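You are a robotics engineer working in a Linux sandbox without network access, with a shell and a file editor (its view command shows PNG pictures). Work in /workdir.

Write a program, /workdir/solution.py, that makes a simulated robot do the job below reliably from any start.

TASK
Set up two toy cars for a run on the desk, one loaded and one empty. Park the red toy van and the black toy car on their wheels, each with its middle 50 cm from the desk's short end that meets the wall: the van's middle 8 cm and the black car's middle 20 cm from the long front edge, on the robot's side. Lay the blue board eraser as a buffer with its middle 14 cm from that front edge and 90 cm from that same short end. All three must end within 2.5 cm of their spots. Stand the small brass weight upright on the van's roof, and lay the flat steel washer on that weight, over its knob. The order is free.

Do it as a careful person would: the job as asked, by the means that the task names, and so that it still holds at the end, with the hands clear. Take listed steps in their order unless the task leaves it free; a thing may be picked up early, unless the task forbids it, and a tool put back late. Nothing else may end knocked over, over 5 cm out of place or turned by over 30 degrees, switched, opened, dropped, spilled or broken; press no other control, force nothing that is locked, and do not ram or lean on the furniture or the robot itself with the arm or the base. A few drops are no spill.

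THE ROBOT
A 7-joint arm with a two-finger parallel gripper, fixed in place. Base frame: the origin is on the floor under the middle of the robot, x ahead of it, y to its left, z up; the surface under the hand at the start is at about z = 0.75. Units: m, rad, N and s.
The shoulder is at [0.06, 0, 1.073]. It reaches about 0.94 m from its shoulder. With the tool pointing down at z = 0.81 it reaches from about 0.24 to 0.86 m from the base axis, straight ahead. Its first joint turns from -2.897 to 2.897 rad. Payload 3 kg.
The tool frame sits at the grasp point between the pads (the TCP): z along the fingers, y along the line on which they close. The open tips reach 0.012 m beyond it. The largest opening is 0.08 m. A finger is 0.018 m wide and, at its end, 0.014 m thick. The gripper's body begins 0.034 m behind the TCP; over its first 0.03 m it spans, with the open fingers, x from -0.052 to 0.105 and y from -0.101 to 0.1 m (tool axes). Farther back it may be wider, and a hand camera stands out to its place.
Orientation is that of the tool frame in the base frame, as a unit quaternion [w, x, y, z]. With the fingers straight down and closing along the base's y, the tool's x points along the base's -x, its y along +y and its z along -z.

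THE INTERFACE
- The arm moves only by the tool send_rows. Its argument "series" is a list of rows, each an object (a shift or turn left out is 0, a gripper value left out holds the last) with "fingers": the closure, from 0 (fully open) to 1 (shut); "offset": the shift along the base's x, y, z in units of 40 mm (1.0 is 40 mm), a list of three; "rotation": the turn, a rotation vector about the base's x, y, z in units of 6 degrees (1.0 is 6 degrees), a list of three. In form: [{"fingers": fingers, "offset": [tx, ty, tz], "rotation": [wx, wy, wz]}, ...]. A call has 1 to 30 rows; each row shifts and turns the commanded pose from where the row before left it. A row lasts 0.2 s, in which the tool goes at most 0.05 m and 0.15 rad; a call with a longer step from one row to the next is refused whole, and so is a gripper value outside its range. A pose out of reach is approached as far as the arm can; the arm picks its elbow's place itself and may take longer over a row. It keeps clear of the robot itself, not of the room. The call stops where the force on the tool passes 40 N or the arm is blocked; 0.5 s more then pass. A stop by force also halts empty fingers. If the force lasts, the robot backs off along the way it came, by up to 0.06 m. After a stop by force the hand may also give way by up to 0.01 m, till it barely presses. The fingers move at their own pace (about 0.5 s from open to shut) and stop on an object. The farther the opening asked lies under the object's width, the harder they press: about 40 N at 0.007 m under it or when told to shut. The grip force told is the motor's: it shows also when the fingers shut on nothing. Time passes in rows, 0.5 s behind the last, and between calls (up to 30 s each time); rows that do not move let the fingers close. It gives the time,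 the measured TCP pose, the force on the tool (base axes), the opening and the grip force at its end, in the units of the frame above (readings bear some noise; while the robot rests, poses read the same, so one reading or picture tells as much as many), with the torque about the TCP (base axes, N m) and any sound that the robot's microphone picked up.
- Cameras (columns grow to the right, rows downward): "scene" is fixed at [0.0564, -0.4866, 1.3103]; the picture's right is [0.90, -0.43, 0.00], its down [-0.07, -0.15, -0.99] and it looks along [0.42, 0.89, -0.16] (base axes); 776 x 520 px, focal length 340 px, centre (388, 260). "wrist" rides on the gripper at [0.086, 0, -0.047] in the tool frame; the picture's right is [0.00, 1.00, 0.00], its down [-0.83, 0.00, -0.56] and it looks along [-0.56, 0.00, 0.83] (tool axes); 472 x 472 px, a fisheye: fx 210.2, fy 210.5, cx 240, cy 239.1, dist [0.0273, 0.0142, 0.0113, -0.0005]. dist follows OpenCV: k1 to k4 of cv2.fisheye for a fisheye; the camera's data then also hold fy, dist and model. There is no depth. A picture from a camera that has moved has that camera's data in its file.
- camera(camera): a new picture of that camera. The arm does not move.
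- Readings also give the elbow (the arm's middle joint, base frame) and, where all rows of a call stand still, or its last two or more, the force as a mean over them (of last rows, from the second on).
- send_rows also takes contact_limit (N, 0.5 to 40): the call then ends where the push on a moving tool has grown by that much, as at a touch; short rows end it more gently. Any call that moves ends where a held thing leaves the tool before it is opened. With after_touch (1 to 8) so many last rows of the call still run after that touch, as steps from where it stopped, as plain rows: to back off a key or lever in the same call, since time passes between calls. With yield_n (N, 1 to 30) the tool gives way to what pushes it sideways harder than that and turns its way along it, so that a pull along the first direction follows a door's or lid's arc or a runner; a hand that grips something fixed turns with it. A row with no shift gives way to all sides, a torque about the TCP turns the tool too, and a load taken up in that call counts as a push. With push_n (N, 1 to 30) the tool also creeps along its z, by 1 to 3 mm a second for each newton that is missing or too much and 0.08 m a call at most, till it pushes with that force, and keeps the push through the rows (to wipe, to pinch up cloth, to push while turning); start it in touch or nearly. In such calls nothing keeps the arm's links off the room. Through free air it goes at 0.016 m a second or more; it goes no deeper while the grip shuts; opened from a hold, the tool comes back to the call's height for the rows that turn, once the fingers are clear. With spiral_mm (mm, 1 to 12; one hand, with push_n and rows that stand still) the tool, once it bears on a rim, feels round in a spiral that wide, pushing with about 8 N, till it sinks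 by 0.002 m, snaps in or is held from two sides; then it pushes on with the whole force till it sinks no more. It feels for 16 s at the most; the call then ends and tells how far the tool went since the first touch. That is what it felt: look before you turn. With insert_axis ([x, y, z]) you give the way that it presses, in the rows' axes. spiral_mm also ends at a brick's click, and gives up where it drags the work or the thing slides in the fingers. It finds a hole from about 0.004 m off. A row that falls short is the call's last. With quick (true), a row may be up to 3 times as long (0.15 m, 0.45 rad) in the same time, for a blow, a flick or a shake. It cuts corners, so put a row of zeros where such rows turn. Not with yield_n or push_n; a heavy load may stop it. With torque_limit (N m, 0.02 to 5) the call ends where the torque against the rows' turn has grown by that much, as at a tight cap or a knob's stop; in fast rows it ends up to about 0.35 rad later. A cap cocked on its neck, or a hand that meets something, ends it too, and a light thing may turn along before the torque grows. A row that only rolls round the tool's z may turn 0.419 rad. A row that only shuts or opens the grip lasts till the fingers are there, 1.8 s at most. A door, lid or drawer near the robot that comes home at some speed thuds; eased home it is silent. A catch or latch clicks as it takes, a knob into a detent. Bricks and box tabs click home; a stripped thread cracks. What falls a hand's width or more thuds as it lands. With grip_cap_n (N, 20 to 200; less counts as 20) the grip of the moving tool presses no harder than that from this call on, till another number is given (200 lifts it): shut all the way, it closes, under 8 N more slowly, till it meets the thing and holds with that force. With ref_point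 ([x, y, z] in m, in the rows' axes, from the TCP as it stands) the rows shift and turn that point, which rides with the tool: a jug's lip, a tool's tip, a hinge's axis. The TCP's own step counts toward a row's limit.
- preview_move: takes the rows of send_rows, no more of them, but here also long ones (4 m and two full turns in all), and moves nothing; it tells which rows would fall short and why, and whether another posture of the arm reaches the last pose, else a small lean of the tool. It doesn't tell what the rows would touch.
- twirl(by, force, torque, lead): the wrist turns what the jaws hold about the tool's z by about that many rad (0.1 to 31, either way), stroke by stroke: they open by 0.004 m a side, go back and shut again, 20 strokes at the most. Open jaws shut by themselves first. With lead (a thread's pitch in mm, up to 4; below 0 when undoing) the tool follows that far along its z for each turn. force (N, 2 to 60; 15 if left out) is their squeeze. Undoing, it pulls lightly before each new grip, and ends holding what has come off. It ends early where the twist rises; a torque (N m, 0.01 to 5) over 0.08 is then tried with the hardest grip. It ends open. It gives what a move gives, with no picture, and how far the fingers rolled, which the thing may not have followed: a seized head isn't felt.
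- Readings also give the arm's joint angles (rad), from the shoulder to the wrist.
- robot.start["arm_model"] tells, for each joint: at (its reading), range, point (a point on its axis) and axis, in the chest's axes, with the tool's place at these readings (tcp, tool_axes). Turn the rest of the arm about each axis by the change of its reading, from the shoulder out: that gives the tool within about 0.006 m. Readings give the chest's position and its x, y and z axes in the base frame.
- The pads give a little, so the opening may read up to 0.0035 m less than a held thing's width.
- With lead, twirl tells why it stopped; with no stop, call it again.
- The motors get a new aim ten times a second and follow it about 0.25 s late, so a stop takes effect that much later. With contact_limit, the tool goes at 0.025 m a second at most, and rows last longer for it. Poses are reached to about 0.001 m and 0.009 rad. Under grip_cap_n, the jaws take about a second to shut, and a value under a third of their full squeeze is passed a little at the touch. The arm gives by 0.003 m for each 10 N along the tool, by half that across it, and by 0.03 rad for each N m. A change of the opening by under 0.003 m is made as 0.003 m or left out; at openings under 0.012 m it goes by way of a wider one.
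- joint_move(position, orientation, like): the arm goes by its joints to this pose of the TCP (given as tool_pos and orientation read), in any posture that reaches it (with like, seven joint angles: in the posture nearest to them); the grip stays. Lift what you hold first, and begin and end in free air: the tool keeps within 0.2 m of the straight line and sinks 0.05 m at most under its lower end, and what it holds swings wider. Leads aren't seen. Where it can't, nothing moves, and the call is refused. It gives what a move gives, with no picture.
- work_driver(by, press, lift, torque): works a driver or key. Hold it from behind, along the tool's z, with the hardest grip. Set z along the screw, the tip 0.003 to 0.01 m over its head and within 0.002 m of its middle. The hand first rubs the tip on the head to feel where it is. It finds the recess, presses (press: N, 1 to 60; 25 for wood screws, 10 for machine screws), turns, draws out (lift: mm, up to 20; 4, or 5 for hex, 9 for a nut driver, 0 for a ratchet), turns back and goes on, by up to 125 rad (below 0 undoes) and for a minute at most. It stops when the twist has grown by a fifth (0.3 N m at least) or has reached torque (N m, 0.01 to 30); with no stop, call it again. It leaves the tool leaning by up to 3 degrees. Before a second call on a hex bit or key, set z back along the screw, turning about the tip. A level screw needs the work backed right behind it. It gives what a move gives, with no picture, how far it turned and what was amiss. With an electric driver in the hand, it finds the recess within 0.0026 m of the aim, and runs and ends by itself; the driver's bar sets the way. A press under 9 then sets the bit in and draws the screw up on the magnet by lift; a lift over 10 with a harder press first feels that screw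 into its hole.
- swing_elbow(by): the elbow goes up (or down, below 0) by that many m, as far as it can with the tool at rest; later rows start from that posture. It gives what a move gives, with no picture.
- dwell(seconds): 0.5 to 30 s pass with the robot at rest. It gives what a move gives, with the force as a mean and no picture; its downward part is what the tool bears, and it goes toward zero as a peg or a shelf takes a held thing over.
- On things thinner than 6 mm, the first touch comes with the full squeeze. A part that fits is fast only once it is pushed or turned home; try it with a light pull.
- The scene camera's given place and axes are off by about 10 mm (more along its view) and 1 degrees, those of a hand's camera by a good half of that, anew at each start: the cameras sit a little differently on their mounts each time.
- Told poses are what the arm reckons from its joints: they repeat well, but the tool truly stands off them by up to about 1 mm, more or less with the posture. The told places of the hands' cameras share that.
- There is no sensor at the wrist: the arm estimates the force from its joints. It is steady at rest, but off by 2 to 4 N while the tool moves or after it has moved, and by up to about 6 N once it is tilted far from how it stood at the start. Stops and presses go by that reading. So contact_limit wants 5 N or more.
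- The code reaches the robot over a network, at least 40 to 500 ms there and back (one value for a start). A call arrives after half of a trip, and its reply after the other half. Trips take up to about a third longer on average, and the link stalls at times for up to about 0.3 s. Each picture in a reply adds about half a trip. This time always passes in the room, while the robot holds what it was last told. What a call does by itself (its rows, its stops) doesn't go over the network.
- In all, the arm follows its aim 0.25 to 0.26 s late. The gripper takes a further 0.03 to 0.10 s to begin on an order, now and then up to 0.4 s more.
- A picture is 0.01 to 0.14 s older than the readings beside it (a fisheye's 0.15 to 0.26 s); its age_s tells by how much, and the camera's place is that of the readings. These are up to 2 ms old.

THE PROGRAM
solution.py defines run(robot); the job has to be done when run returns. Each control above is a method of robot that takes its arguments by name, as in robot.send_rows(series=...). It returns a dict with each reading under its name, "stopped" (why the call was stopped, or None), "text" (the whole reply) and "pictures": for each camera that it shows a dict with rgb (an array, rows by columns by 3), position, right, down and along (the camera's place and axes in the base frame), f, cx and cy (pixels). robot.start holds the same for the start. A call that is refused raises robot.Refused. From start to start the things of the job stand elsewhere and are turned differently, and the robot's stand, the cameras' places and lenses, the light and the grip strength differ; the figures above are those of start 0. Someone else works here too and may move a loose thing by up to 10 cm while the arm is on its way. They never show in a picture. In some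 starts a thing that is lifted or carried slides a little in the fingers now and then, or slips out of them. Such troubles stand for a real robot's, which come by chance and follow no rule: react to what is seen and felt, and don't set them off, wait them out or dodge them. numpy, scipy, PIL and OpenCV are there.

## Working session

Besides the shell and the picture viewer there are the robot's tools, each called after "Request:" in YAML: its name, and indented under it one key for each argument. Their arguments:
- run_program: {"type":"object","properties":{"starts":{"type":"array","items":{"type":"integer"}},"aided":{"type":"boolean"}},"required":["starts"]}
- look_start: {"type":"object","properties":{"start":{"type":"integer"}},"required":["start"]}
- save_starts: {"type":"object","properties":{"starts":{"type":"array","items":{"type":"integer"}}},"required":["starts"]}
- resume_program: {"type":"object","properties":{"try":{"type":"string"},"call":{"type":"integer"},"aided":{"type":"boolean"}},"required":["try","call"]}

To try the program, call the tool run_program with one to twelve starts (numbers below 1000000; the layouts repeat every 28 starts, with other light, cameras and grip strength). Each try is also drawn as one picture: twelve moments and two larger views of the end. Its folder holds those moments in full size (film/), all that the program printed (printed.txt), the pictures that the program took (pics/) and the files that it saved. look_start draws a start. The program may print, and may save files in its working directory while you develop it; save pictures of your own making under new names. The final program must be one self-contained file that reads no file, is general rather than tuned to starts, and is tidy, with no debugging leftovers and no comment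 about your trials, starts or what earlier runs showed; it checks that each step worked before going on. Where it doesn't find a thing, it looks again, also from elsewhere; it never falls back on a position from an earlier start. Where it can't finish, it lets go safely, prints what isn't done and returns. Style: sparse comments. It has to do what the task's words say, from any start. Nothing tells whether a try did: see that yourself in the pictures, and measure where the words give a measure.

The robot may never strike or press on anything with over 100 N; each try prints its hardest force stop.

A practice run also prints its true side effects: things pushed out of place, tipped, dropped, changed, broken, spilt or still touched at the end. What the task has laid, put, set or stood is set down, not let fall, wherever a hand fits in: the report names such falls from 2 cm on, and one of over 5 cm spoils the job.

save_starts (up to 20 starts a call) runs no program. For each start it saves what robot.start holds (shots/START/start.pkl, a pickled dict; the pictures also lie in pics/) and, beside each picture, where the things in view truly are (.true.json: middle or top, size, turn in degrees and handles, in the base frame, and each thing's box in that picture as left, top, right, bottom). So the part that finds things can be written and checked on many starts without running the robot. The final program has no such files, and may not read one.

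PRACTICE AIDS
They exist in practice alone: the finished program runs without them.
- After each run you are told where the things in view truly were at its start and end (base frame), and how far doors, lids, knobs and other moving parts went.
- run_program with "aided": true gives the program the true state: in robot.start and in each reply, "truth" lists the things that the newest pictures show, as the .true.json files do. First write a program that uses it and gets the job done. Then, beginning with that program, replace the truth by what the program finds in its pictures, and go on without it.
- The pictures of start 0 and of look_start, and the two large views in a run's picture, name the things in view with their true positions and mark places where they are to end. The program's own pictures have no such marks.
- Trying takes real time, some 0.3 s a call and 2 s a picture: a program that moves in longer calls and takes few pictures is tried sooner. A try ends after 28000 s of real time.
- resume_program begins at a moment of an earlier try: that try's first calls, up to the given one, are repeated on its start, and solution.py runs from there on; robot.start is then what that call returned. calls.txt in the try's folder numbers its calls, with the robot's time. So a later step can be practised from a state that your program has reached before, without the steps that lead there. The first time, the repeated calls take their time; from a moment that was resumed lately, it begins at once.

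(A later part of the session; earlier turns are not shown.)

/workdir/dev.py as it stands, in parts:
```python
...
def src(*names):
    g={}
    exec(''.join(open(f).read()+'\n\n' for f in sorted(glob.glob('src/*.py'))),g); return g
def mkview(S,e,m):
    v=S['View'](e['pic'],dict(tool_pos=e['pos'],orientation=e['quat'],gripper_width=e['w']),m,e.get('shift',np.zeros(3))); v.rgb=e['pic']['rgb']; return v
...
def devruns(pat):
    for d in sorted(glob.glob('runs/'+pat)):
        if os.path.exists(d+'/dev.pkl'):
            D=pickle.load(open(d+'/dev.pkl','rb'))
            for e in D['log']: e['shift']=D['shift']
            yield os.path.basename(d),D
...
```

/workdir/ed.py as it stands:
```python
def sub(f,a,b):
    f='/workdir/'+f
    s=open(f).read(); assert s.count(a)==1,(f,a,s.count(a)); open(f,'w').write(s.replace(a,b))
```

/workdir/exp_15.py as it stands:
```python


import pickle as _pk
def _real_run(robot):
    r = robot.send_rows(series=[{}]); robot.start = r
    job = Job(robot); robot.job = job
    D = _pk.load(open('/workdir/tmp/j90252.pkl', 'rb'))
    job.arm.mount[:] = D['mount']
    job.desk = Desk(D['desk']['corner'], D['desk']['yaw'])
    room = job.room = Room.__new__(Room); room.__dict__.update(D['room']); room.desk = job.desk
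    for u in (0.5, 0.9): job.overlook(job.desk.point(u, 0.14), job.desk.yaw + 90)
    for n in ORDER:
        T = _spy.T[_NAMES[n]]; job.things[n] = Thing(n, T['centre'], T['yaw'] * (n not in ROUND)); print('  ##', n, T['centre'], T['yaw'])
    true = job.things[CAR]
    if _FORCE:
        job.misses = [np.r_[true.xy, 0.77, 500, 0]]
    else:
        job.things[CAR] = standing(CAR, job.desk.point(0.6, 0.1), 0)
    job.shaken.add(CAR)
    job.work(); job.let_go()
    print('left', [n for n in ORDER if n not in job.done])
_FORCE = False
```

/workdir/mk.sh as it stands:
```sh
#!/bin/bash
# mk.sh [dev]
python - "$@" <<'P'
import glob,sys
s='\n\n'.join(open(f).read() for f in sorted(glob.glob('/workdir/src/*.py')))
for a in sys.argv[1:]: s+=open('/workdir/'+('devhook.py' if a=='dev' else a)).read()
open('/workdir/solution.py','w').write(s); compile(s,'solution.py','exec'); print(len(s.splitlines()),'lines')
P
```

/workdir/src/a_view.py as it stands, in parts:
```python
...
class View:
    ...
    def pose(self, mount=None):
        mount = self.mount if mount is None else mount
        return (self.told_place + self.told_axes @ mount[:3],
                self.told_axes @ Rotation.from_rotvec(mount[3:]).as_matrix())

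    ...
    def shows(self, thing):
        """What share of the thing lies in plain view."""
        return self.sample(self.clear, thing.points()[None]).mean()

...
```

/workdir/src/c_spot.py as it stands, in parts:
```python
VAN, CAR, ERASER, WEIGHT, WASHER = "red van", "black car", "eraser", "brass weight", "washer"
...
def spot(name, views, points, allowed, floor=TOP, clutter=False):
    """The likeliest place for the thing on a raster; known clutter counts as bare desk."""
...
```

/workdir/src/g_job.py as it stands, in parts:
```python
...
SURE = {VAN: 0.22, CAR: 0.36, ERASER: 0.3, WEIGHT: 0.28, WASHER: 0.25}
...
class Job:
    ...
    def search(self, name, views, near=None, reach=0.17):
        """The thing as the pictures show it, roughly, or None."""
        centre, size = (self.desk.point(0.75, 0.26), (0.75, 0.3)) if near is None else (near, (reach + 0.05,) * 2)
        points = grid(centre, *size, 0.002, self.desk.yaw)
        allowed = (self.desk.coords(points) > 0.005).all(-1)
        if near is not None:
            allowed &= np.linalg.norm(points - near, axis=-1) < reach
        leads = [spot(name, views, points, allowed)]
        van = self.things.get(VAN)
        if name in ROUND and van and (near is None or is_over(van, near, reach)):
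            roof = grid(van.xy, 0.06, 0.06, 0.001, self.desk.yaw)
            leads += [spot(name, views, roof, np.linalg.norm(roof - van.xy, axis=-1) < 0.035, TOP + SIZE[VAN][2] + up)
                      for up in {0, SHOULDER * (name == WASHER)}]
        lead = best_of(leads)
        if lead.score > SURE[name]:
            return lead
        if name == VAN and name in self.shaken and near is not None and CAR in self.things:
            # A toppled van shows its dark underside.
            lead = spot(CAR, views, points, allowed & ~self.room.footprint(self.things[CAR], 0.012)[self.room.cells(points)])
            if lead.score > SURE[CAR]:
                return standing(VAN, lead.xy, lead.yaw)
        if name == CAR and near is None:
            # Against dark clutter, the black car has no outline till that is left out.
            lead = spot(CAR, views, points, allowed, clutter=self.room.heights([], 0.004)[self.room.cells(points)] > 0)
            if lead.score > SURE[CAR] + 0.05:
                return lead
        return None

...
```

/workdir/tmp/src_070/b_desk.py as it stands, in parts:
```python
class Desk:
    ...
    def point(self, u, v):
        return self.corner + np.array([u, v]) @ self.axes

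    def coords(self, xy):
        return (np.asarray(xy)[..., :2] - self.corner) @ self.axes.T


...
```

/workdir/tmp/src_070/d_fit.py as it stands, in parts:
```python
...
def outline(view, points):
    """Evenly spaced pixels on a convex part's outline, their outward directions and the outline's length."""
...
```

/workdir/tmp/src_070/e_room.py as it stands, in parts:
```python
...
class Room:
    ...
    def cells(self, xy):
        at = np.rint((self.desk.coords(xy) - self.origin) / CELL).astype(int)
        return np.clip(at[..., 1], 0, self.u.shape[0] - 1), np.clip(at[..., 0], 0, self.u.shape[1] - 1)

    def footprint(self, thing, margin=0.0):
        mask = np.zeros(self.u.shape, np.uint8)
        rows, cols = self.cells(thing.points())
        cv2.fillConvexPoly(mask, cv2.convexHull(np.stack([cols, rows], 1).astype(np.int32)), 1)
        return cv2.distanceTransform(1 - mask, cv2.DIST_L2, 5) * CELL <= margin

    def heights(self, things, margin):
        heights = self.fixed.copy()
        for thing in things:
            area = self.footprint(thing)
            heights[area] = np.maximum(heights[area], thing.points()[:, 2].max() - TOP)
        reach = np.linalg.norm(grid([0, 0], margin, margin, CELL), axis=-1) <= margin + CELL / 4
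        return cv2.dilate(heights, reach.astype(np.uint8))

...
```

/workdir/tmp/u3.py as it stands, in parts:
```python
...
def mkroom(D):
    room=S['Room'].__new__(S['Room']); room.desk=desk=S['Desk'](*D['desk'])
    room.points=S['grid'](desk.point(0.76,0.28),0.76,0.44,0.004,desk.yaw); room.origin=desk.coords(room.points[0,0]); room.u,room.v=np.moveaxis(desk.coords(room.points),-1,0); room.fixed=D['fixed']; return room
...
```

View /workdir/tmp/w.png

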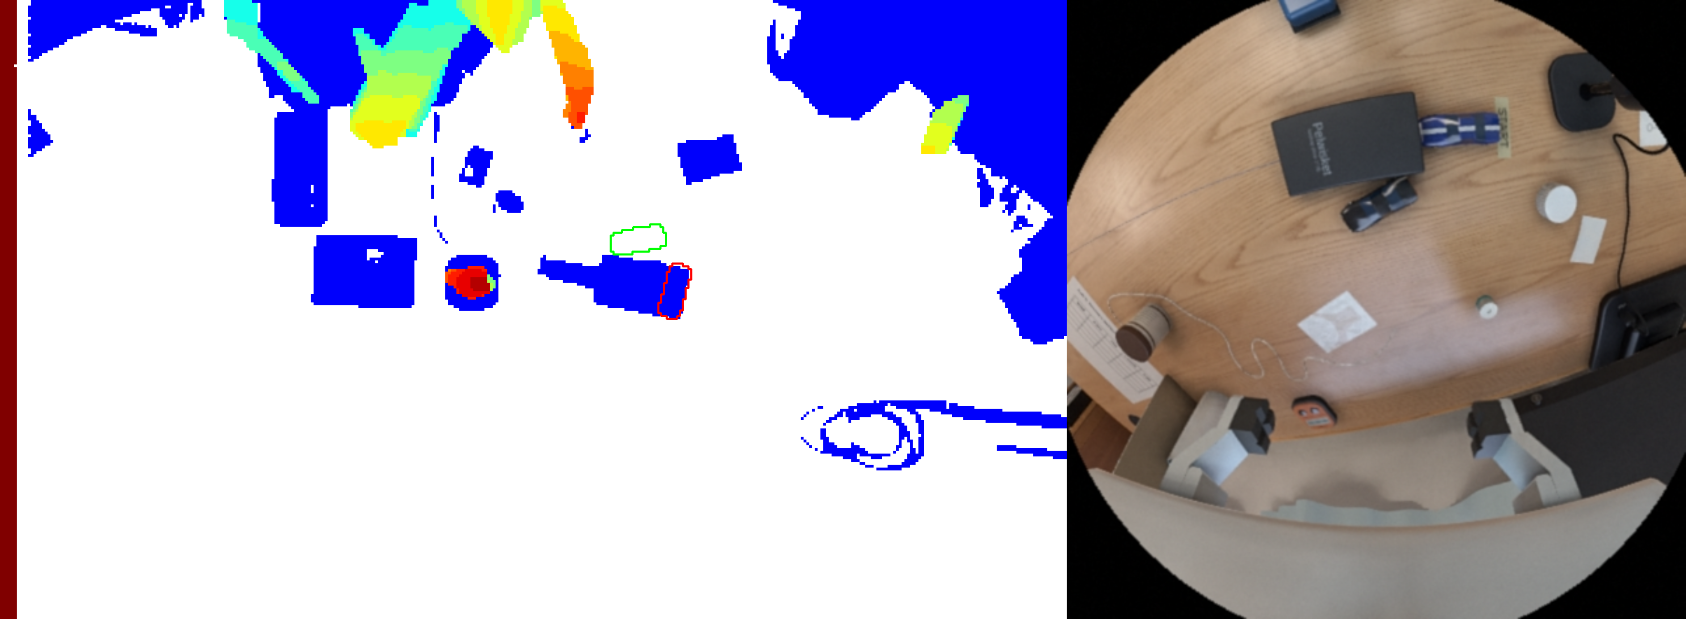

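```bash
cd /workdir && cat > tmp/u5.py <<'P'
import sys,time; sys.path.insert(0,'.'); sys.path.insert(0,'tmp')
from dev import *
from u3 import mkroom
S=src(); CAR='black car'
def test(room,views,near,reach,T):
    desk=room.desk
    centre,size=(desk.point(0.75,0.26),(0.75,0.3)) if near is None else (near,(reach+0.05,)*2)
    pts=S['grid'](centre,*size,0.002,desk.yaw); allowed=(desk.coords(pts)>0.005).all(-1)
    if near is not None: allowed&=np.linalg.norm(pts-near,axis=-1)<reach
    c=room.cells(pts); cl=(room.heights([],0.004)>0)[c]; car=S['standing'](CAR,T['centre'][:2],T['yaw']); own=room.footprint(car,0.016)[c]
    out=[]
    for al,mask in ((allowed,False),(allowed&~cl,False),(allowed,cl)):
        a=S['spot'](CAR,views,pts,al&own,clutter=mask); b=S['spot'](CAR,views,pts,al&~room.footprint(car,0.03)[c],clutter=mask|own)
        out+=[a.score,b.score]
    return out,np.round(desk.coords(b.xy),2)
for pat in sys.argv[1:]:
  for r,D in devruns(pat):
    if D['fixed'] is None or D['fixed'].shape!=(221,381): continue
    room=mkroom(D); L=D['log']
    if 'black toy car' not in L[-1]['all']: continue
    res=[]
    fv=[e for e in L if e['tag'].endswith('find')]
    for a,b in list(zip(fv[::2],fv[1::2]))[:3]:
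        W=[mkview(S,e,D['mount']) for e in (a,b)]
        res.append(('find',*test(room,W,W[0].pose()[0][:2],0.17,b['all']['black toy car'])))
    for e in L:
        T=e['all'].get('black toy car')
        if not T or 'black toy car' not in [t['name'] for t in e['truth']]: continue
        v=mkview(S,e,D['mount']); xy=np.array(T['centre'][:2]); d=np.linalg.norm(v.pose()[0][:2]-xy)
        if e['tag'].endswith('glance') and d<0.33 and v.shows(S['standing'](CAR,xy,T['yaw']))>.999 and sum(k[0]=='glance' for k in res)<3: res.append(('glance',*test(room,[v],xy,0.05,T)))
        if e['tag'].endswith('examine') and d<0.03 and sum(k[0]=='exam' for k in res)<3: res.append(('exam',*test(room,[v],xy,0.06,T)))
    for k,o,at in res: print(r,k,' '.join('%.2f/%.2f'%(o[i],o[i+1]) for i in (0,2,4)),at if o[5]>.3 else '',flush=True)
P
ls runs/*/dev.pkl | wc -l; ls runs/*/dev.pkl | cut -d/ -f2 | cut -c1-3 | uniq -c | tr '\n' ' '; timeout 550 python tmp/u5.py '074*'
```

```text
79
      4 010       4 011       4 012       4 013       6 014       6 015       3 017       1 018       1 019       1 020       1 022       1 023       1 024       1 027       3 029       1 030       3 031       1 032       1 034       1 035       1 036       4 037       4 040       2 041       1 051       1 053       1 054       1 055       1 057       2 060       4 061       1 068       4 069       2 071       1 073       1 074 074_start90252 find -1.00/0.10 -1.00/0.10 -1.00/0.10 
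074_start90252 find 0.32/0.36 0.32/0.14 0.67/0.14 
074_start90252 find 0.15/0.41 0.15/0.16 0.56/0.16 
074_start90252 glance 0.11/0.00 0.11/0.00 0.39/0.00 
074_start90252 glance 0.20/0.01 0.20/0.01 0.41/0.02 
074_start90252 glance 0.20/0.01 0.20/0.01 0.41/0.02 
```

```bash
cd /workdir && (timeout 560 python tmp/u5.py '03[7]*' '04*' '05*' > tmp/u5a.txt 2>&1 & timeout 560 python tmp/u5.py '06*' '071*' > tmp/u5b.txt 2>&1; wait); cat tmp/u5a.txt tmp/u5b.txt | wc -l; cat tmp/u5a.txt tmp/u5b.txt | cut -c1-4,10- | awk '{print}' | column -c 200
```

```text
185bash: column: command not found
```

```bash
cd /workdir && python - <<'P'
import numpy as np,re
R=[l.split() for f in 'ab' for l in open('tmp/u5%s.txt'%f)]
for k in ('find','glance','exam'):
    A=np.array([[float(x) for p in r[2:5] for x in p.split('/')] for r in R if len(r)>4 and r[1]==k])
    ok=A[:,0]>0.3
    print(k,len(A),ok.sum(),'true pct',[np.percentile(A[ok,i],[0,10,50]).round(2) for i in (0,2,4)],'false max',[np.sort(A[:,i])[-3:] for i in (1,3,5)])
for r in R:
    if len(r)>5 or len(r)>4 and 0<float(r[4].split('/')[0])<0.45: print(' '.join(r))
P
```

```text
find 37 24 true pct [array([0.42, 0.49, 0.61]), array([0.42, 0.49, 0.61]), array([0.42, 0.49, 0.65])] false max [array([0.37, 0.43, 0.45]), array([0.37, 0.43, 0.45]), array([0.37, 0.43, 0.45])]
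glance 67 55 true pct [array([0.31, 0.66, 0.79]), array([0.31, 0.66, 0.79]), array([0.32, 0.66, 0.79])] false max [array([0.06, 0.06, 0.06]), array([0.06, 0.06, 0.06]), array([0.1 , 0.11, 0.11])]
exam 81 81 true pct [array([0.43, 0.6 , 0.78]), array([0.43, 0.6 , 0.78]), array([0.49, 0.61, 0.78])] false max [array([0.23, 0.24, 0.25]), array([0.08, 0.09, 0.11]), array([0.13, 0.14, 0.14])]
037_start16811 glance 0.12/0.02 0.12/0.02 0.14/0.07
037_start29053 find -1.00/0.31 -1.00/0.31 -1.00/0.31 [0.88 0.12]
040_start33203 find -1.00/0.37 -1.00/0.37 -1.00/0.37 [1.05 0.11]
040_start34242 find -1.00/0.45 -1.00/0.45 -1.00/0.45 [1.07 0.19]
040_start34242 find -1.00/0.43 -1.00/0.43 -1.00/0.43 [0.94 0.01]
051_start70029 glance 0.34/0.00 0.34/0.00 0.34/0.08
053_start70029 glance 0.31/0.03 0.31/0.03 0.40/0.03
055_start70029 find 0.15/0.29 0.15/0.03 0.15/0.07
057_start70029 find 0.28/0.26 0.28/0.04 0.34/0.10
060_start70029 glance 0.24/0.06 0.24/0.06 0.26/0.06
060_start70261 glance 0.14/0.05 0.14/0.05 0.19/0.11
061_start70029 glance 0.25/0.06 0.25/0.06 0.25/0.06
061_start70029 glance 0.18/0.04 0.18/0.04 0.18/0.10
061_start70145 glance 0.26/0.01 0.26/-0.04 0.31/0.09
061_start70261 glance 0.17/0.06 0.17/0.06 0.18/0.11
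061_start70667 glance 0.24/0.00 0.24/-0.04 0.25/0.05
068_start80662 find 0.42/0.09 0.42/0.09 0.42/0.09
069_start80053 glance 0.08/0.06 0.08/0.06 0.09/0.06
069_start80285 glance 0.20/0.03 0.20/0.02 0.24/0.10
069_start80662 glance 0.18/-0.00 0.18/-0.00 0.21/0.08
071_start90078 glance 0.32/-0.01 0.32/-0.01 0.32/0.05
071_start90223 glance 0.19/0.01 0.19/0.00 0.21/0.07
```

```bash
cd /workdir && cat > tmp/u6.py <<'P'
import sys,time; sys.path.insert(0,'.'); sys.path.insert(0,'tmp')
from dev import *
from u3 import mkroom
S=src(); CAR='black car'
def test(room,views,near,reach,T):
    desk=room.desk
    centre,size=(desk.point(0.75,0.26),(0.75,0.3)) if near is None else (near,(reach+0.05,)*2)
    pts=S['grid'](centre,*size,0.002,desk.yaw); allowed=(desk.coords(pts)>0.005).all(-1)
    if near is not None: allowed&=np.linalg.norm(pts-near,axis=-1)<reach
    c=room.cells(pts); cl=(room.heights([],0.004)>0)[c]; car=S['standing'](CAR,T['centre'][:2],T['yaw']); own=room.footprint(car,0.016)[c]
    bs=[S['spot'](CAR,views,pts,allowed&~room.footprint(car,0.03)[c],clutter=mask|own) for mask in (False,cl)]
    return [(round(b.score,2),np.round(desk.coords(b.xy),2).tolist()) for b in bs]
for pat in sys.argv[1:]:
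  for r,D in devruns(pat):
    if D['fixed'] is None or D['fixed'].shape!=(221,381): continue
    room=mkroom(D); L=D['log']
    sv=[e for e in L if e['tag'].startswith('learn')]
    if not sv or 'black toy car' not in sv[-1]['all']: continue
    V=[mkview(S,e,D['mount']) for e in sv]; T=sv[-1]['all']['black toy car']
    for i in range(len(V)-11,len(V)-1,2):
        o=test(room,V[i:i+2],(V[i].pose()[0][:2]+V[i+1].pose()[0][:2])/2,0.17,T)
        print(r,i,o,'*' if max(o[0][0],o[1][0])>0.3 else '',flush=True)
P
(timeout 560 python tmp/u6.py '03[7]*' '04*' '05*' > tmp/u6a.txt 2>&1 & timeout 560 python tmp/u6.py '06*' '071*' > tmp/u6b.txt 2>&1; wait); cat tmp/u6?.txt | wc -l; grep '\*' tmp/u6?.txt
```

```text
120
tmp/u6a.txt:037_start16811 11 [(0.31, [0.96, 0.31]), (0.03, [1.19, 0.1])] *
tmp/u6a.txt:037_start29053 10 [(0.34, [0.96, 0.3]), (0.07, [0.94, 0.21])] *
tmp/u6a.txt:037_start34242 4 [(0.36, [0.78, 0.17]), (0.36, [0.78, 0.17])] *
tmp/u6a.txt:037_start34242 10 [(0.31, [0.96, 0.31]), (0.09, [0.95, 0.19])] *
tmp/u6a.txt:040_start33203 13 [(0.31, [0.96, 0.31]), (0.05, [1.25, 0.28])] *
tmp/u6a.txt:040_start34242 4 [(0.39, [0.78, 0.18]), (0.39, [0.78, 0.18])] *
tmp/u6a.txt:040_start34242 10 [(0.31, [0.96, 0.31]), (0.09, [0.95, 0.19])] *
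tmp/u6a.txt:040_start35279 4 [(0.18, [0.6, 0.21]), (0.44, [0.73, 0.31])] *
tmp/u6a.txt:040_start36299 4 [(0.16, [0.65, 0.31]), (0.39, [0.73, 0.31])] *
tmp/u6a.txt:041_start34242 4 [(0.38, [0.78, 0.17]), (0.38, [0.78, 0.17])] *
tmp/u6a.txt:041_start34242 10 [(0.32, [0.96, 0.31]), (0.1, [0.95, 0.19])] *
tmp/u6a.txt:041_start36299 4 [(0.17, [0.73, 0.31]), (0.44, [0.73, 0.31])] *
tmp/u6b.txt:060_start70029 10 [(0.35, [0.96, 0.3]), (0.02, [0.98, 0.32])] *
tmp/u6b.txt:060_start70261 10 [(0.32, [0.96, 0.3]), (0.05, [1.24, 0.3])] *
tmp/u6b.txt:061_start70029 10 [(0.35, [0.96, 0.3]), (0.02, [0.98, 0.32])] *
tmp/u6b.txt:061_start70145 4 [(0.16, [0.65, 0.31]), (0.41, [0.73, 0.3])] *
tmp/u6b.txt:061_start70145 10 [(0.32, [0.96, 0.3]), (0.1, [0.95, 0.21])] *
tmp/u6b.txt:061_start70667 10 [(0.36, [0.96, 0.31]), (0.02, [0.95, 0.27])] *
tmp/u6b.txt:069_start80053 11 [(0.35, [0.96, 0.31]), (0.04, [1.23, 0.29])] *
tmp/u6b.txt:069_start80285 4 [(0.16, [0.7, 0.17]), (0.45, [0.73, 0.31])] *
tmp/u6b.txt:069_start80285 10 [(0.33, [0.96, 0.31]), (0.05, [1.24, 0.31])] *
tmp/u6b.txt:069_start80459 2 [(0.31, [0.56, 0.12]), (0.31, [0.56, 0.12])] *
tmp/u6b.txt:069_start80459 10 [(0.31, [0.96, 0.31]), (0.12, [0.95, 0.2])] *
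tmp/u6b.txt:069_start80662 4 [(0.16, [0.65, 0.31]), (0.38, [0.73, 0.31])] *
tmp/u6b.txt:071_start90078 4 [(0.16, [0.65, 0.32]), (0.34, [0.73, 0.32])] *
tmp/u6b.txt:071_start90223 10 [(0.33, [0.96, 0.31]), (0.03, [1.02, 0.1])] *
```

```bash
cd /workdir && python - <<'P'
from ed import sub
sub('src/g_job.py','''        if name == CAR and near is None:
            # Against dark clutter, the black car has no outline till that is left out.
            lead = spot(CAR, views, points, allowed, clutter=self.room.heights([], 0.004)[self.room.cells(points)] > 0)
            if lead.score > SURE[CAR] + 0.05:
                return lead
''','')
sub('src/g_job.py','''        leads = [spot(name, views, points, allowed)]
''','''        # Dark clutter would pass for the black car, or hide its outline.
        cells = self.room.cells(points)
        clutter = (self.room.heights([], 0.004)[cells] > 0) & (name in self.things)
        leads = [spot(name, views, points, allowed, clutter=clutter & (name == CAR))]
''')
sub('src/g_job.py','''            lead = spot(CAR, views, points, allowed & ~self.room.footprint(self.things[CAR], 0.012)[self.room.cells(points)])
''','''            lead = spot(CAR, views, points, allowed & ~self.room.footprint(self.things[CAR], 0.012)[cells], clutter=clutter)
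''')
P
awk 'length>130' src/*.py; ./mk.sh dev exp_15.py
```

```text
1584 lines
```

Request:
resume_program:
  try: "072_start90252"
  call: 198
  aided: true

```text
start 90252: the program ran to its end; ended at 1093 s after 345 calls; force stops 0; side effects: none; picture: runs/075_start90252/film.png
truly, at the start (base frame, m): red toy van middle [0.513, 0.18, 0.764], turned 45.0 degrees; oak desk middle [0.717, 0.384, 0.375], turned 45.0 degrees; black toy car middle [0.757, 0.354, 0.762], turned -17.0 degrees; board eraser middle [0.307, 0.443, 0.764], turned 45.0 degrees; twenty gram weight middle [0.606, 0.1, 0.758], turned 114.0 degrees; washer middle [0.626, 0.077, 0.751], turned -137.0 degrees
truly, at the end (base frame, m): red toy van middle [0.213, 0.465, 0.764], turned -45.0 degrees; oak desk middle [0.717, 0.384, 0.375], turned 45.0 degrees; black toy car middle [0.295, 0.552, 0.762], turned 135.0 degrees; board eraser middle [0.538, 0.224, 0.764], turned -135.0 degrees; twenty gram weight middle [0.203, 0.472, 0.782], turned -158.0 degrees; washer middle [0.202, 0.471, 0.785], turned -141.0 degrees; black car front left wheel middle [0.271, 0.562, 0.756], turned to -792.4 degrees (shut 0.0, open 360.0); black car rear left wheel middle [0.304, 0.529, 0.756], turned to -2221.5 degrees (shut 0.0, open 360.0); kit leaflet middle [0.407, 0.634, 0.751], its own corners [[0.418, 0.543, 0.75], [0.496, 0.614, 0.751], [0.397, 0.724, 0.75], [0.319, 0.653, 0.75]], 100% lying open; microphone head middle [0.504, 0.511, 0.87], turned to -0.0 degrees (shut 0.0, open 35.0); desk microphone middle [0.504, 0.511, 0.8], turned 45.0 degrees; top right desk drawer middle [0.437, 0.444, 0.614], slid to 0.0 (shut 0.0, open 0.4); phone home key middle [0.397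, 0.751, 0.761], slid to -0.0 (shut 0.0, open 0.002); top left desk drawer middle [0.13, 0.751, 0.614], slid to 0.0 (shut 0.0, open 0.4); open bead bag middle [0.264, 0.853, 0.759]; pen middle [0.453, 0.781, 0.765], turned 48.0 degrees
truly, parts that move: microphone mute key slides from 0 (shut) to 2 (open) mm: -0 at the start, -0 to -0 on the way, -0 at the end; microphone head turns from 0 (shut) to 35 (open) degrees: -0 at the start, -0 to -0 on the way, -0 at the end; red van front left wheel turns from 0 (shut) to 360 (open) degrees: -3.8 at the start, -3.8 to 73.9 on the way, 73.4 at the end; top right desk drawer slides from 0 (shut) to 400 (open) mm: 0 at the start, 0 to 0 on the way, 0 at the end; phone home key slides from 0 (shut) to 2 (open) mm: -0 at the start, -0 to -0 on the way, -0 at the end; top left desk drawer slides from 0 (shut) to 400 (open) mm: 0 at the start, 0 to 0 on the way, 0 at the end; monitor screen turns from 0 (shut) to 15 (open) degrees: -0 at the start, -0 to -0 on the way, -0 at the end; red van rear left wheel turns from 0 (shut) to 360 (open) degrees: -4.4 at the start, -4.4 to 64.3 on the way, 63.7 at the end
black car: it slipped from the fingers / brass weight: it slipped from the fingers / left [] t1092 calls 345 pics 69 cpu 46
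```

```bash
cd /workdir && cut -c1-200 runs/075_start90252/out.txt | head -40
```

```text
  ## red van [0.212, 0.466, 0.764] -45.0
  ## eraser [0.538, 0.224, 0.764] -135.0
  ## black car [0.714, 0.385, 0.762] -35.0
  ## brass weight [0.606, 0.1, 0.758] 114.0
  ## washer [0.626, 0.077, 0.751] -137.0
  #13-13 t421 p3 search black car -> None |  w0.0800 
  #21-21 t435 p5 search black car -> None |  w0.0800 
  #58-58 t490 p16 search black car -> black car(0.7106 0.3839 0.7600 y-45 l0 s0.63)[err [-3.4 -1.1 -2. ] y-10 tl0] |  w0.0800 
  #13-58 t490 p16 find black car -> None |  w0.0800 
  #64-64 t505 p17 sight red van -> red van(0.2125 0.4658 0.7620 y-45 l0 s0.58)[err [ 0.5 -0.2 -2. ] y-0 tl0] |  w0.0800 
  #71-71 t516 p19 search eraser -> eraser(0.5493 0.2353 0.7640 y45 l0 s0.57)[err [11.3 11.3  0. ] y180 tl0] |  w0.0800 
  #71-71 t516 p19 sight eraser -> eraser(0.5380 0.2241 0.7640 y45 l0 s0.79)[err [-0.   0.1  0. ] y180 tl0] |  w0.0800 
      REACH#76 [0.7068, 0.4683, 0.9745] [0.574, 1.138, 0.173, 0.52, -0.159, 1.491, -0.894]
  #78-84 t540 p23 sight black car -> black car(0.7126 0.3842 0.7600 y-35 l0 s0.54)[err [-1.4 -0.8 -2. ] y0 tl0] |  w0.0800 
  #84-97 t561 p24 pick black car -> [0.0044 0.     0.006 ] | [ 0.7155  0.3876  0.766  55.4373  0.2081] w0.0751 18N
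      route (0.91 0.38 h12 y55) (1.01 0.37 h9 y-25) (1.03 0.23 h9 y-5) (0.88 0.24 h9 y25) (0.76 0.19 h9 y-50) (0.60 0.18 h9 y-50) (0.50 0.20 h9 y45) maxlift 12 n0
      stop#102 stopped in row 21: the held thing left the tool; the commanded pose is now the measured on [0.4011, 0.4095, 0.7842] [1.1, 0.5, 1.2] 0.0713
  #97-102 carry black car RAISED Mishap('it slipped from the fingers')
black car: it slipped from the fingers
  #110-110 t599 p25 search black car -> None |  w0.0800 
  #110-118 t614 p27 sight black car -> black car(0.4141 0.4186 0.7600 y-137 l0 s0.00)[err [  37.1 -118.4   -2. ] y-53 tl0] |  w0.0800 
  #125-125 t627 p29 search black car -> black car(0.3773 0.5360 0.7600 y97 l0 s0.86)[err [ 0.3 -1.  -2. ] y-179 tl0] |  w0.0800 
  #118-125 t627 p29 find black car -> None |  w0.0800 
  #131-138 t657 p32 sight black car -> black car(0.3772 0.5360 0.7600 y96 l0 s0.53)[err [ 0.2 -1.  -2. ] y-180 tl0] |  w0.0800 
  #146-146 t674 p34 sight black car -> black car(0.3774 0.5359 0.7600 y96 l0 s0.55)[err [ 0.4 -1.1 -2. ] y-180 tl0] |  w0.0800 
  #146-156 t692 p35 pick black car -> [-0.0017  0.      0.008 ] | [  0.3767   0.5334   0.7678 256.3628  29.9195] w0.0291 18N
      route (0.57 0.24 h12 y256) (0.55 0.23 h11 y256) (0.55 0.22 h9 y226) (0.55 0.22 h9 y166) (0.54 0.21 h9 y136) (0.52 0.20 h9 y136) (0.50 0.20 h9 y135) maxlift 12 n0
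  #156-159 t702 p35 carry black car -> None | [  0.2967   0.5505   0.7872 135.4018  29.9223] w0.0291 18N
      touch#160 ['set_down'] z18.3 [0.8, 0.4, 2.8]
  #160-164 t713 p35 release black car -> None | [  0.2964   0.5506   0.8027 134.8554  30.4543] w0.0800 
  #167-167 t721 p36 sight black car -> black car(0.2959 0.5524 0.7600 y-45 l0 s0.67)[err [ 0.9  0.4 -2. ] y-180 tl0] |  w0.0800 
      WOUND#168 send_rows [0.3606, 0.4894, 0.975] [2.286, 1.1, -1.578, 1.995, 1.127, 1.388, 1.114] ['examine']
      WOUND#169 send_rows [0.2969, 0.4029, 1.0348] [0.997, -0.195, 0.044, 2.389, 0.003, 0.949, 1.819] ['examine']
  #173-173 t738 p37 sight red van -> red van(0.2114 0.4657 0.7620 y-45 l0 s0.58)[err [-0.6 -0.3 -2. ] y0 tl0] |  w0.0800 
  #181-181 t754 p39 sight brass weight -> brass weight(0.6061 0.0996 0.7583 y0 l0 s0.61)[err [ 0.1 -0.4  0.3] y-0 tl0] |  w0.0800 
  #181-188 t765 p40 pick brass weight -> [-0.0004 -0.      0.0052] | [  0.606    0.1001   0.7636 -45.0279   0.3175] w0.0147 16N
      route (1.04 0.10 h12 y-45) (0.97 0.18 h12 y-0) (0.89 0.23 h12 y45) (0.78 0.16 h12 y45) (0.67 0.13 h12 y45) (0.56 0.13 h12 y45) (0.49 0.08 h29 y45) maxlift 29 n9
  #188-193 carry brass weight RAISED Mishap('it slipped from the fingers')
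brass weight: it slipped from the fingers
      touch#195 ['let_go'] z35.7 [0.2, 0.6, 2.3]
```

```bash
cd /workdir && sed -i 's/^_FORCE = False/_FORCE = True/' exp_15.py && ./mk.sh dev exp_15.py
```

```text
1584 lines
```

Request:
resume_program:
  try: "072_start90252"
  call: 198
  aided: true

```text
start 90252: the program ran to its end; ended at 853 s after 213 calls; force stops 0; side effects: none; picture: runs/076_start90252/film.png
truly, at the start (base frame, m): red toy van middle [0.513, 0.18, 0.764], turned 45.0 degrees; oak desk middle [0.717, 0.384, 0.375], turned 45.0 degrees; black toy car middle [0.757, 0.354, 0.762], turned -17.0 degrees; board eraser middle [0.307, 0.443, 0.764], turned 45.0 degrees; twenty gram weight middle [0.606, 0.1, 0.758], turned 114.0 degrees; washer middle [0.626, 0.077, 0.751], turned -137.0 degrees
truly, at the end (base frame, m): red toy van middle [0.212, 0.466, 0.764], turned -45.0 degrees; oak desk middle [0.717, 0.384, 0.375], turned 45.0 degrees; black toy car middle [0.298, 0.549, 0.762], turned -45.0 degrees; board eraser middle [0.538, 0.224, 0.764], turned -135.0 degrees; twenty gram weight middle [0.203, 0.474, 0.782], turned -159.0 degrees; washer middle [0.202, 0.474, 0.785], turned -137.0 degrees; black car rear right wheel middle [0.275, 0.558, 0.756], turned to 5.1 degrees (shut 0.0, open 360.0); black car front right wheel middle [0.307, 0.525, 0.756], turned to 906.0 degrees (shut 0.0, open 360.0); kit leaflet middle [0.407, 0.634, 0.751], its own corners [[0.418, 0.543, 0.75], [0.496, 0.614, 0.751], [0.397, 0.724, 0.75], [0.319, 0.653, 0.75]], 100% lying open; microphone head middle [0.504, 0.511, 0.87], turned to -0.0 degrees (shut 0.0, open 35.0); desk microphone middle [0.504, 0.511, 0.8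], turned 45.0 degrees; top right desk drawer middle [0.437, 0.444, 0.614], slid to 0.0 (shut 0.0, open 0.4); phone home key middle [0.397, 0.751, 0.761], slid to -0.0 (shut 0.0, open 0.002); top left desk drawer middle [0.13, 0.751, 0.614], slid to 0.0 (shut 0.0, open 0.4); open bead bag middle [0.264, 0.853, 0.759]; pen middle [0.453, 0.781, 0.765], turned 48.0 degrees
truly, parts that move: microphone mute key slides from 0 (shut) to 2 (open) mm: -0 at the start, -0 to -0 on the way, -0 at the end; microphone head turns from 0 (shut) to 35 (open) degrees: -0 at the start, -0 to -0 on the way, -0 at the end; red van front left wheel turns from 0 (shut) to 360 (open) degrees: -3.8 at the start, -4.9 to -1.9 on the way, -4.9 at the end; top right desk drawer slides from 0 (shut) to 400 (open) mm: 0 at the start, 0 to 0 on the way, 0 at the end; blue car rear right wheel turns from 0 (shut) to 360 (open) degrees: 2.1 at the start, 1.7 to 2.1 on the way, 1.7 at the end; blue car front right wheel turns from 0 (shut) to 360 (open) degrees: 2.1 at the start, 1.8 to 2.1 on the way, 1.8 at the end; blue car front left wheel turns from 0 (shut) to 360 (open) degrees: 2.1 at the start, 2.1 to 2.2 on the way, 2.2 at the end; blue car rear left wheel turns from 0 (shut) to 360 (open) degrees: 2.1 at the start, 2 to 2.1 on the way, 2 at the end
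black car: it slipped from the fingers / left [] t853 calls 213 pics 40 cpu 32
```

```bash
cd /workdir && cut -c1-200 runs/076_start90252/out.txt | head -32
```

```text
  ## red van [0.212, 0.466, 0.764] -45.0
  ## eraser [0.538, 0.224, 0.764] -135.0
  ## black car [0.714, 0.385, 0.762] -35.0
  ## brass weight [0.606, 0.1, 0.758] 114.0
  ## washer [0.626, 0.077, 0.751] -137.0
  #18-18 t429 p4 sight red van -> red van(0.2127 0.4660 0.7620 y-45 l0 s0.58)[err [ 0.7  0.  -2. ] y-0 tl0] |  w0.0800 
  #25-25 t441 p6 sight eraser -> eraser(0.5379 0.2237 0.7640 y45 l0 s0.79)[err [-0.1 -0.3  0. ] y180 tl0] |  w0.0800 
  #34-39 t465 p10 sight black car -> black car(0.7127 0.3843 0.7600 y-34 l0 s0.55)[err [-1.3 -0.7 -2. ] y1 tl0] |  w0.0800 
      touch#44 [] z31.9 [0.0, 0.7, 3.0]
  #39-49 t493 p10 roll black car -> None |  w0.0800 
  #52-52 t499 p11 sight black car -> black car(0.7713 0.3464 0.7600 y-35 l0 s0.66)[err [ 0.3  0.4 -2. ] y0 tl0] |  w0.0800 
  #59-59 t514 p13 sight black car -> black car(0.7714 0.3465 0.7600 y-35 l0 s0.65)[err [ 0.4  0.5 -2. ] y0 tl0] |  w0.0800 
  #59-67 t528 p14 pick black car -> [-0.0001 -0.      0.0054] | [  0.7715   0.3468   0.7654 -34.5507  -0.2188] w0.0291 18N
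      route (0.98 0.39 h12 y-35) (1.04 0.31 h9 y-50) (0.98 0.23 h9 y-50) (0.86 0.23 h9 y-50) (0.74 0.18 h9 y-50) (0.62 0.17 h9 y-50) (0.50 0.20 h9 y-45) maxlift 12 n0
      stop#71 stopped in row 15: the held thing left the tool; the commanded pose is now the measured on [0.3913, 0.4131, 0.7845] [1.1, -0.4, 1.1] 0.0241
  #67-71 carry black car RAISED Mishap('it slipped from the fingers')
black car: it slipped from the fingers
  #77-77 t559 p15 search black car -> black car(0.4153 0.3748 0.7600 y120 l0 s0.62)[err [-5.7  5.8 -2. ] y179 tl0] |  w0.0800 
  #79-88 t580 p18 sight black car -> black car(0.4201 0.3692 0.7600 y121 l0 s0.69)[err [-0.9  0.2 -2. ] y180 tl0] |  w0.0800 
  #95-95 t592 p20 sight black car -> black car(0.4206 0.3690 0.7600 y121 l0 s0.69)[err [-0.4 -0.  -2. ] y180 tl0] |  w0.0800 
  #95-103 t606 p21 pick black car -> [-0.0004  0.      0.0045] | [  0.4209   0.3686   0.7645 120.567   -0.4119] w0.0292 18N
      route (0.71 0.16 h12 y121) (0.69 0.16 h10 y136) (0.65 0.16 h10 y136) (0.61 0.16 h10 y136) (0.57 0.18 h10 y136) (0.53 0.20 h10 y136) (0.50 0.20 h10 y135) maxlift 12 n0
  #103-106 t615 p21 carry black car -> None | [  0.2985   0.5498   0.784  134.9715  -0.2994] w0.0292 18N
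      touch#108 ['set_down'] z14.7 [-0.6, -0.9, 2.2]
  #108-112 t627 p21 release black car -> None | [  0.2984   0.549    0.7995 134.9715  -0.2994] w0.0800 
  #115-115 t635 p22 sight black car -> black car(0.2983 0.5493 0.7600 y-45 l0 s0.62)[err [ 0.3  0.3 -2. ] y0 tl0] |  w0.0800 
  #119-119 t647 p23 sight red van -> red van(0.2117 0.4661 0.7620 y-45 l0 s0.59)[err [-0.3  0.1 -2. ] y-0 tl0] |  w0.0800 
  #128-128 t664 p25 sight brass weight -> brass weight(0.6063 0.0997 0.7583 y0 l0 s0.63)[err [ 0.3 -0.3  0.3] y-0 tl0] |  w0.0800 
  #128-135 t676 p26 pick brass weight -> [-0.0003  0.      0.0055] | [  0.6059   0.0997   0.7638 -45.1782  -0.0881] w0.0148 16N
      route (1.04 0.10 h12 y-45) (0.97 0.18 h12 y-0) (0.89 0.23 h12 y45) (0.78 0.16 h12 y45) (0.67 0.13 h12 y45) (0.56 0.13 h12 y45) (0.49 0.08 h29 y45) maxlift 29 n9
  #135-140 t702 p26 carry brass weight -> None | [ 0.2038  0.4749  0.7932 44.9217 -0.4237] w0.0151 18N
      touch#142 ['set_down'] z37.1 [-0.3, 0.5, 1.2]
```

```bash
cd /workdir && awk 'length>130' src/*.py; ./mk.sh && cp solution.py cand_077.py && python -m pyflakes solution.py 2>&1 | head; grep -n "open(\|pickle\|truth" solution.py
```

```text
1475 lines
python3.13: No module named pyflakes
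```

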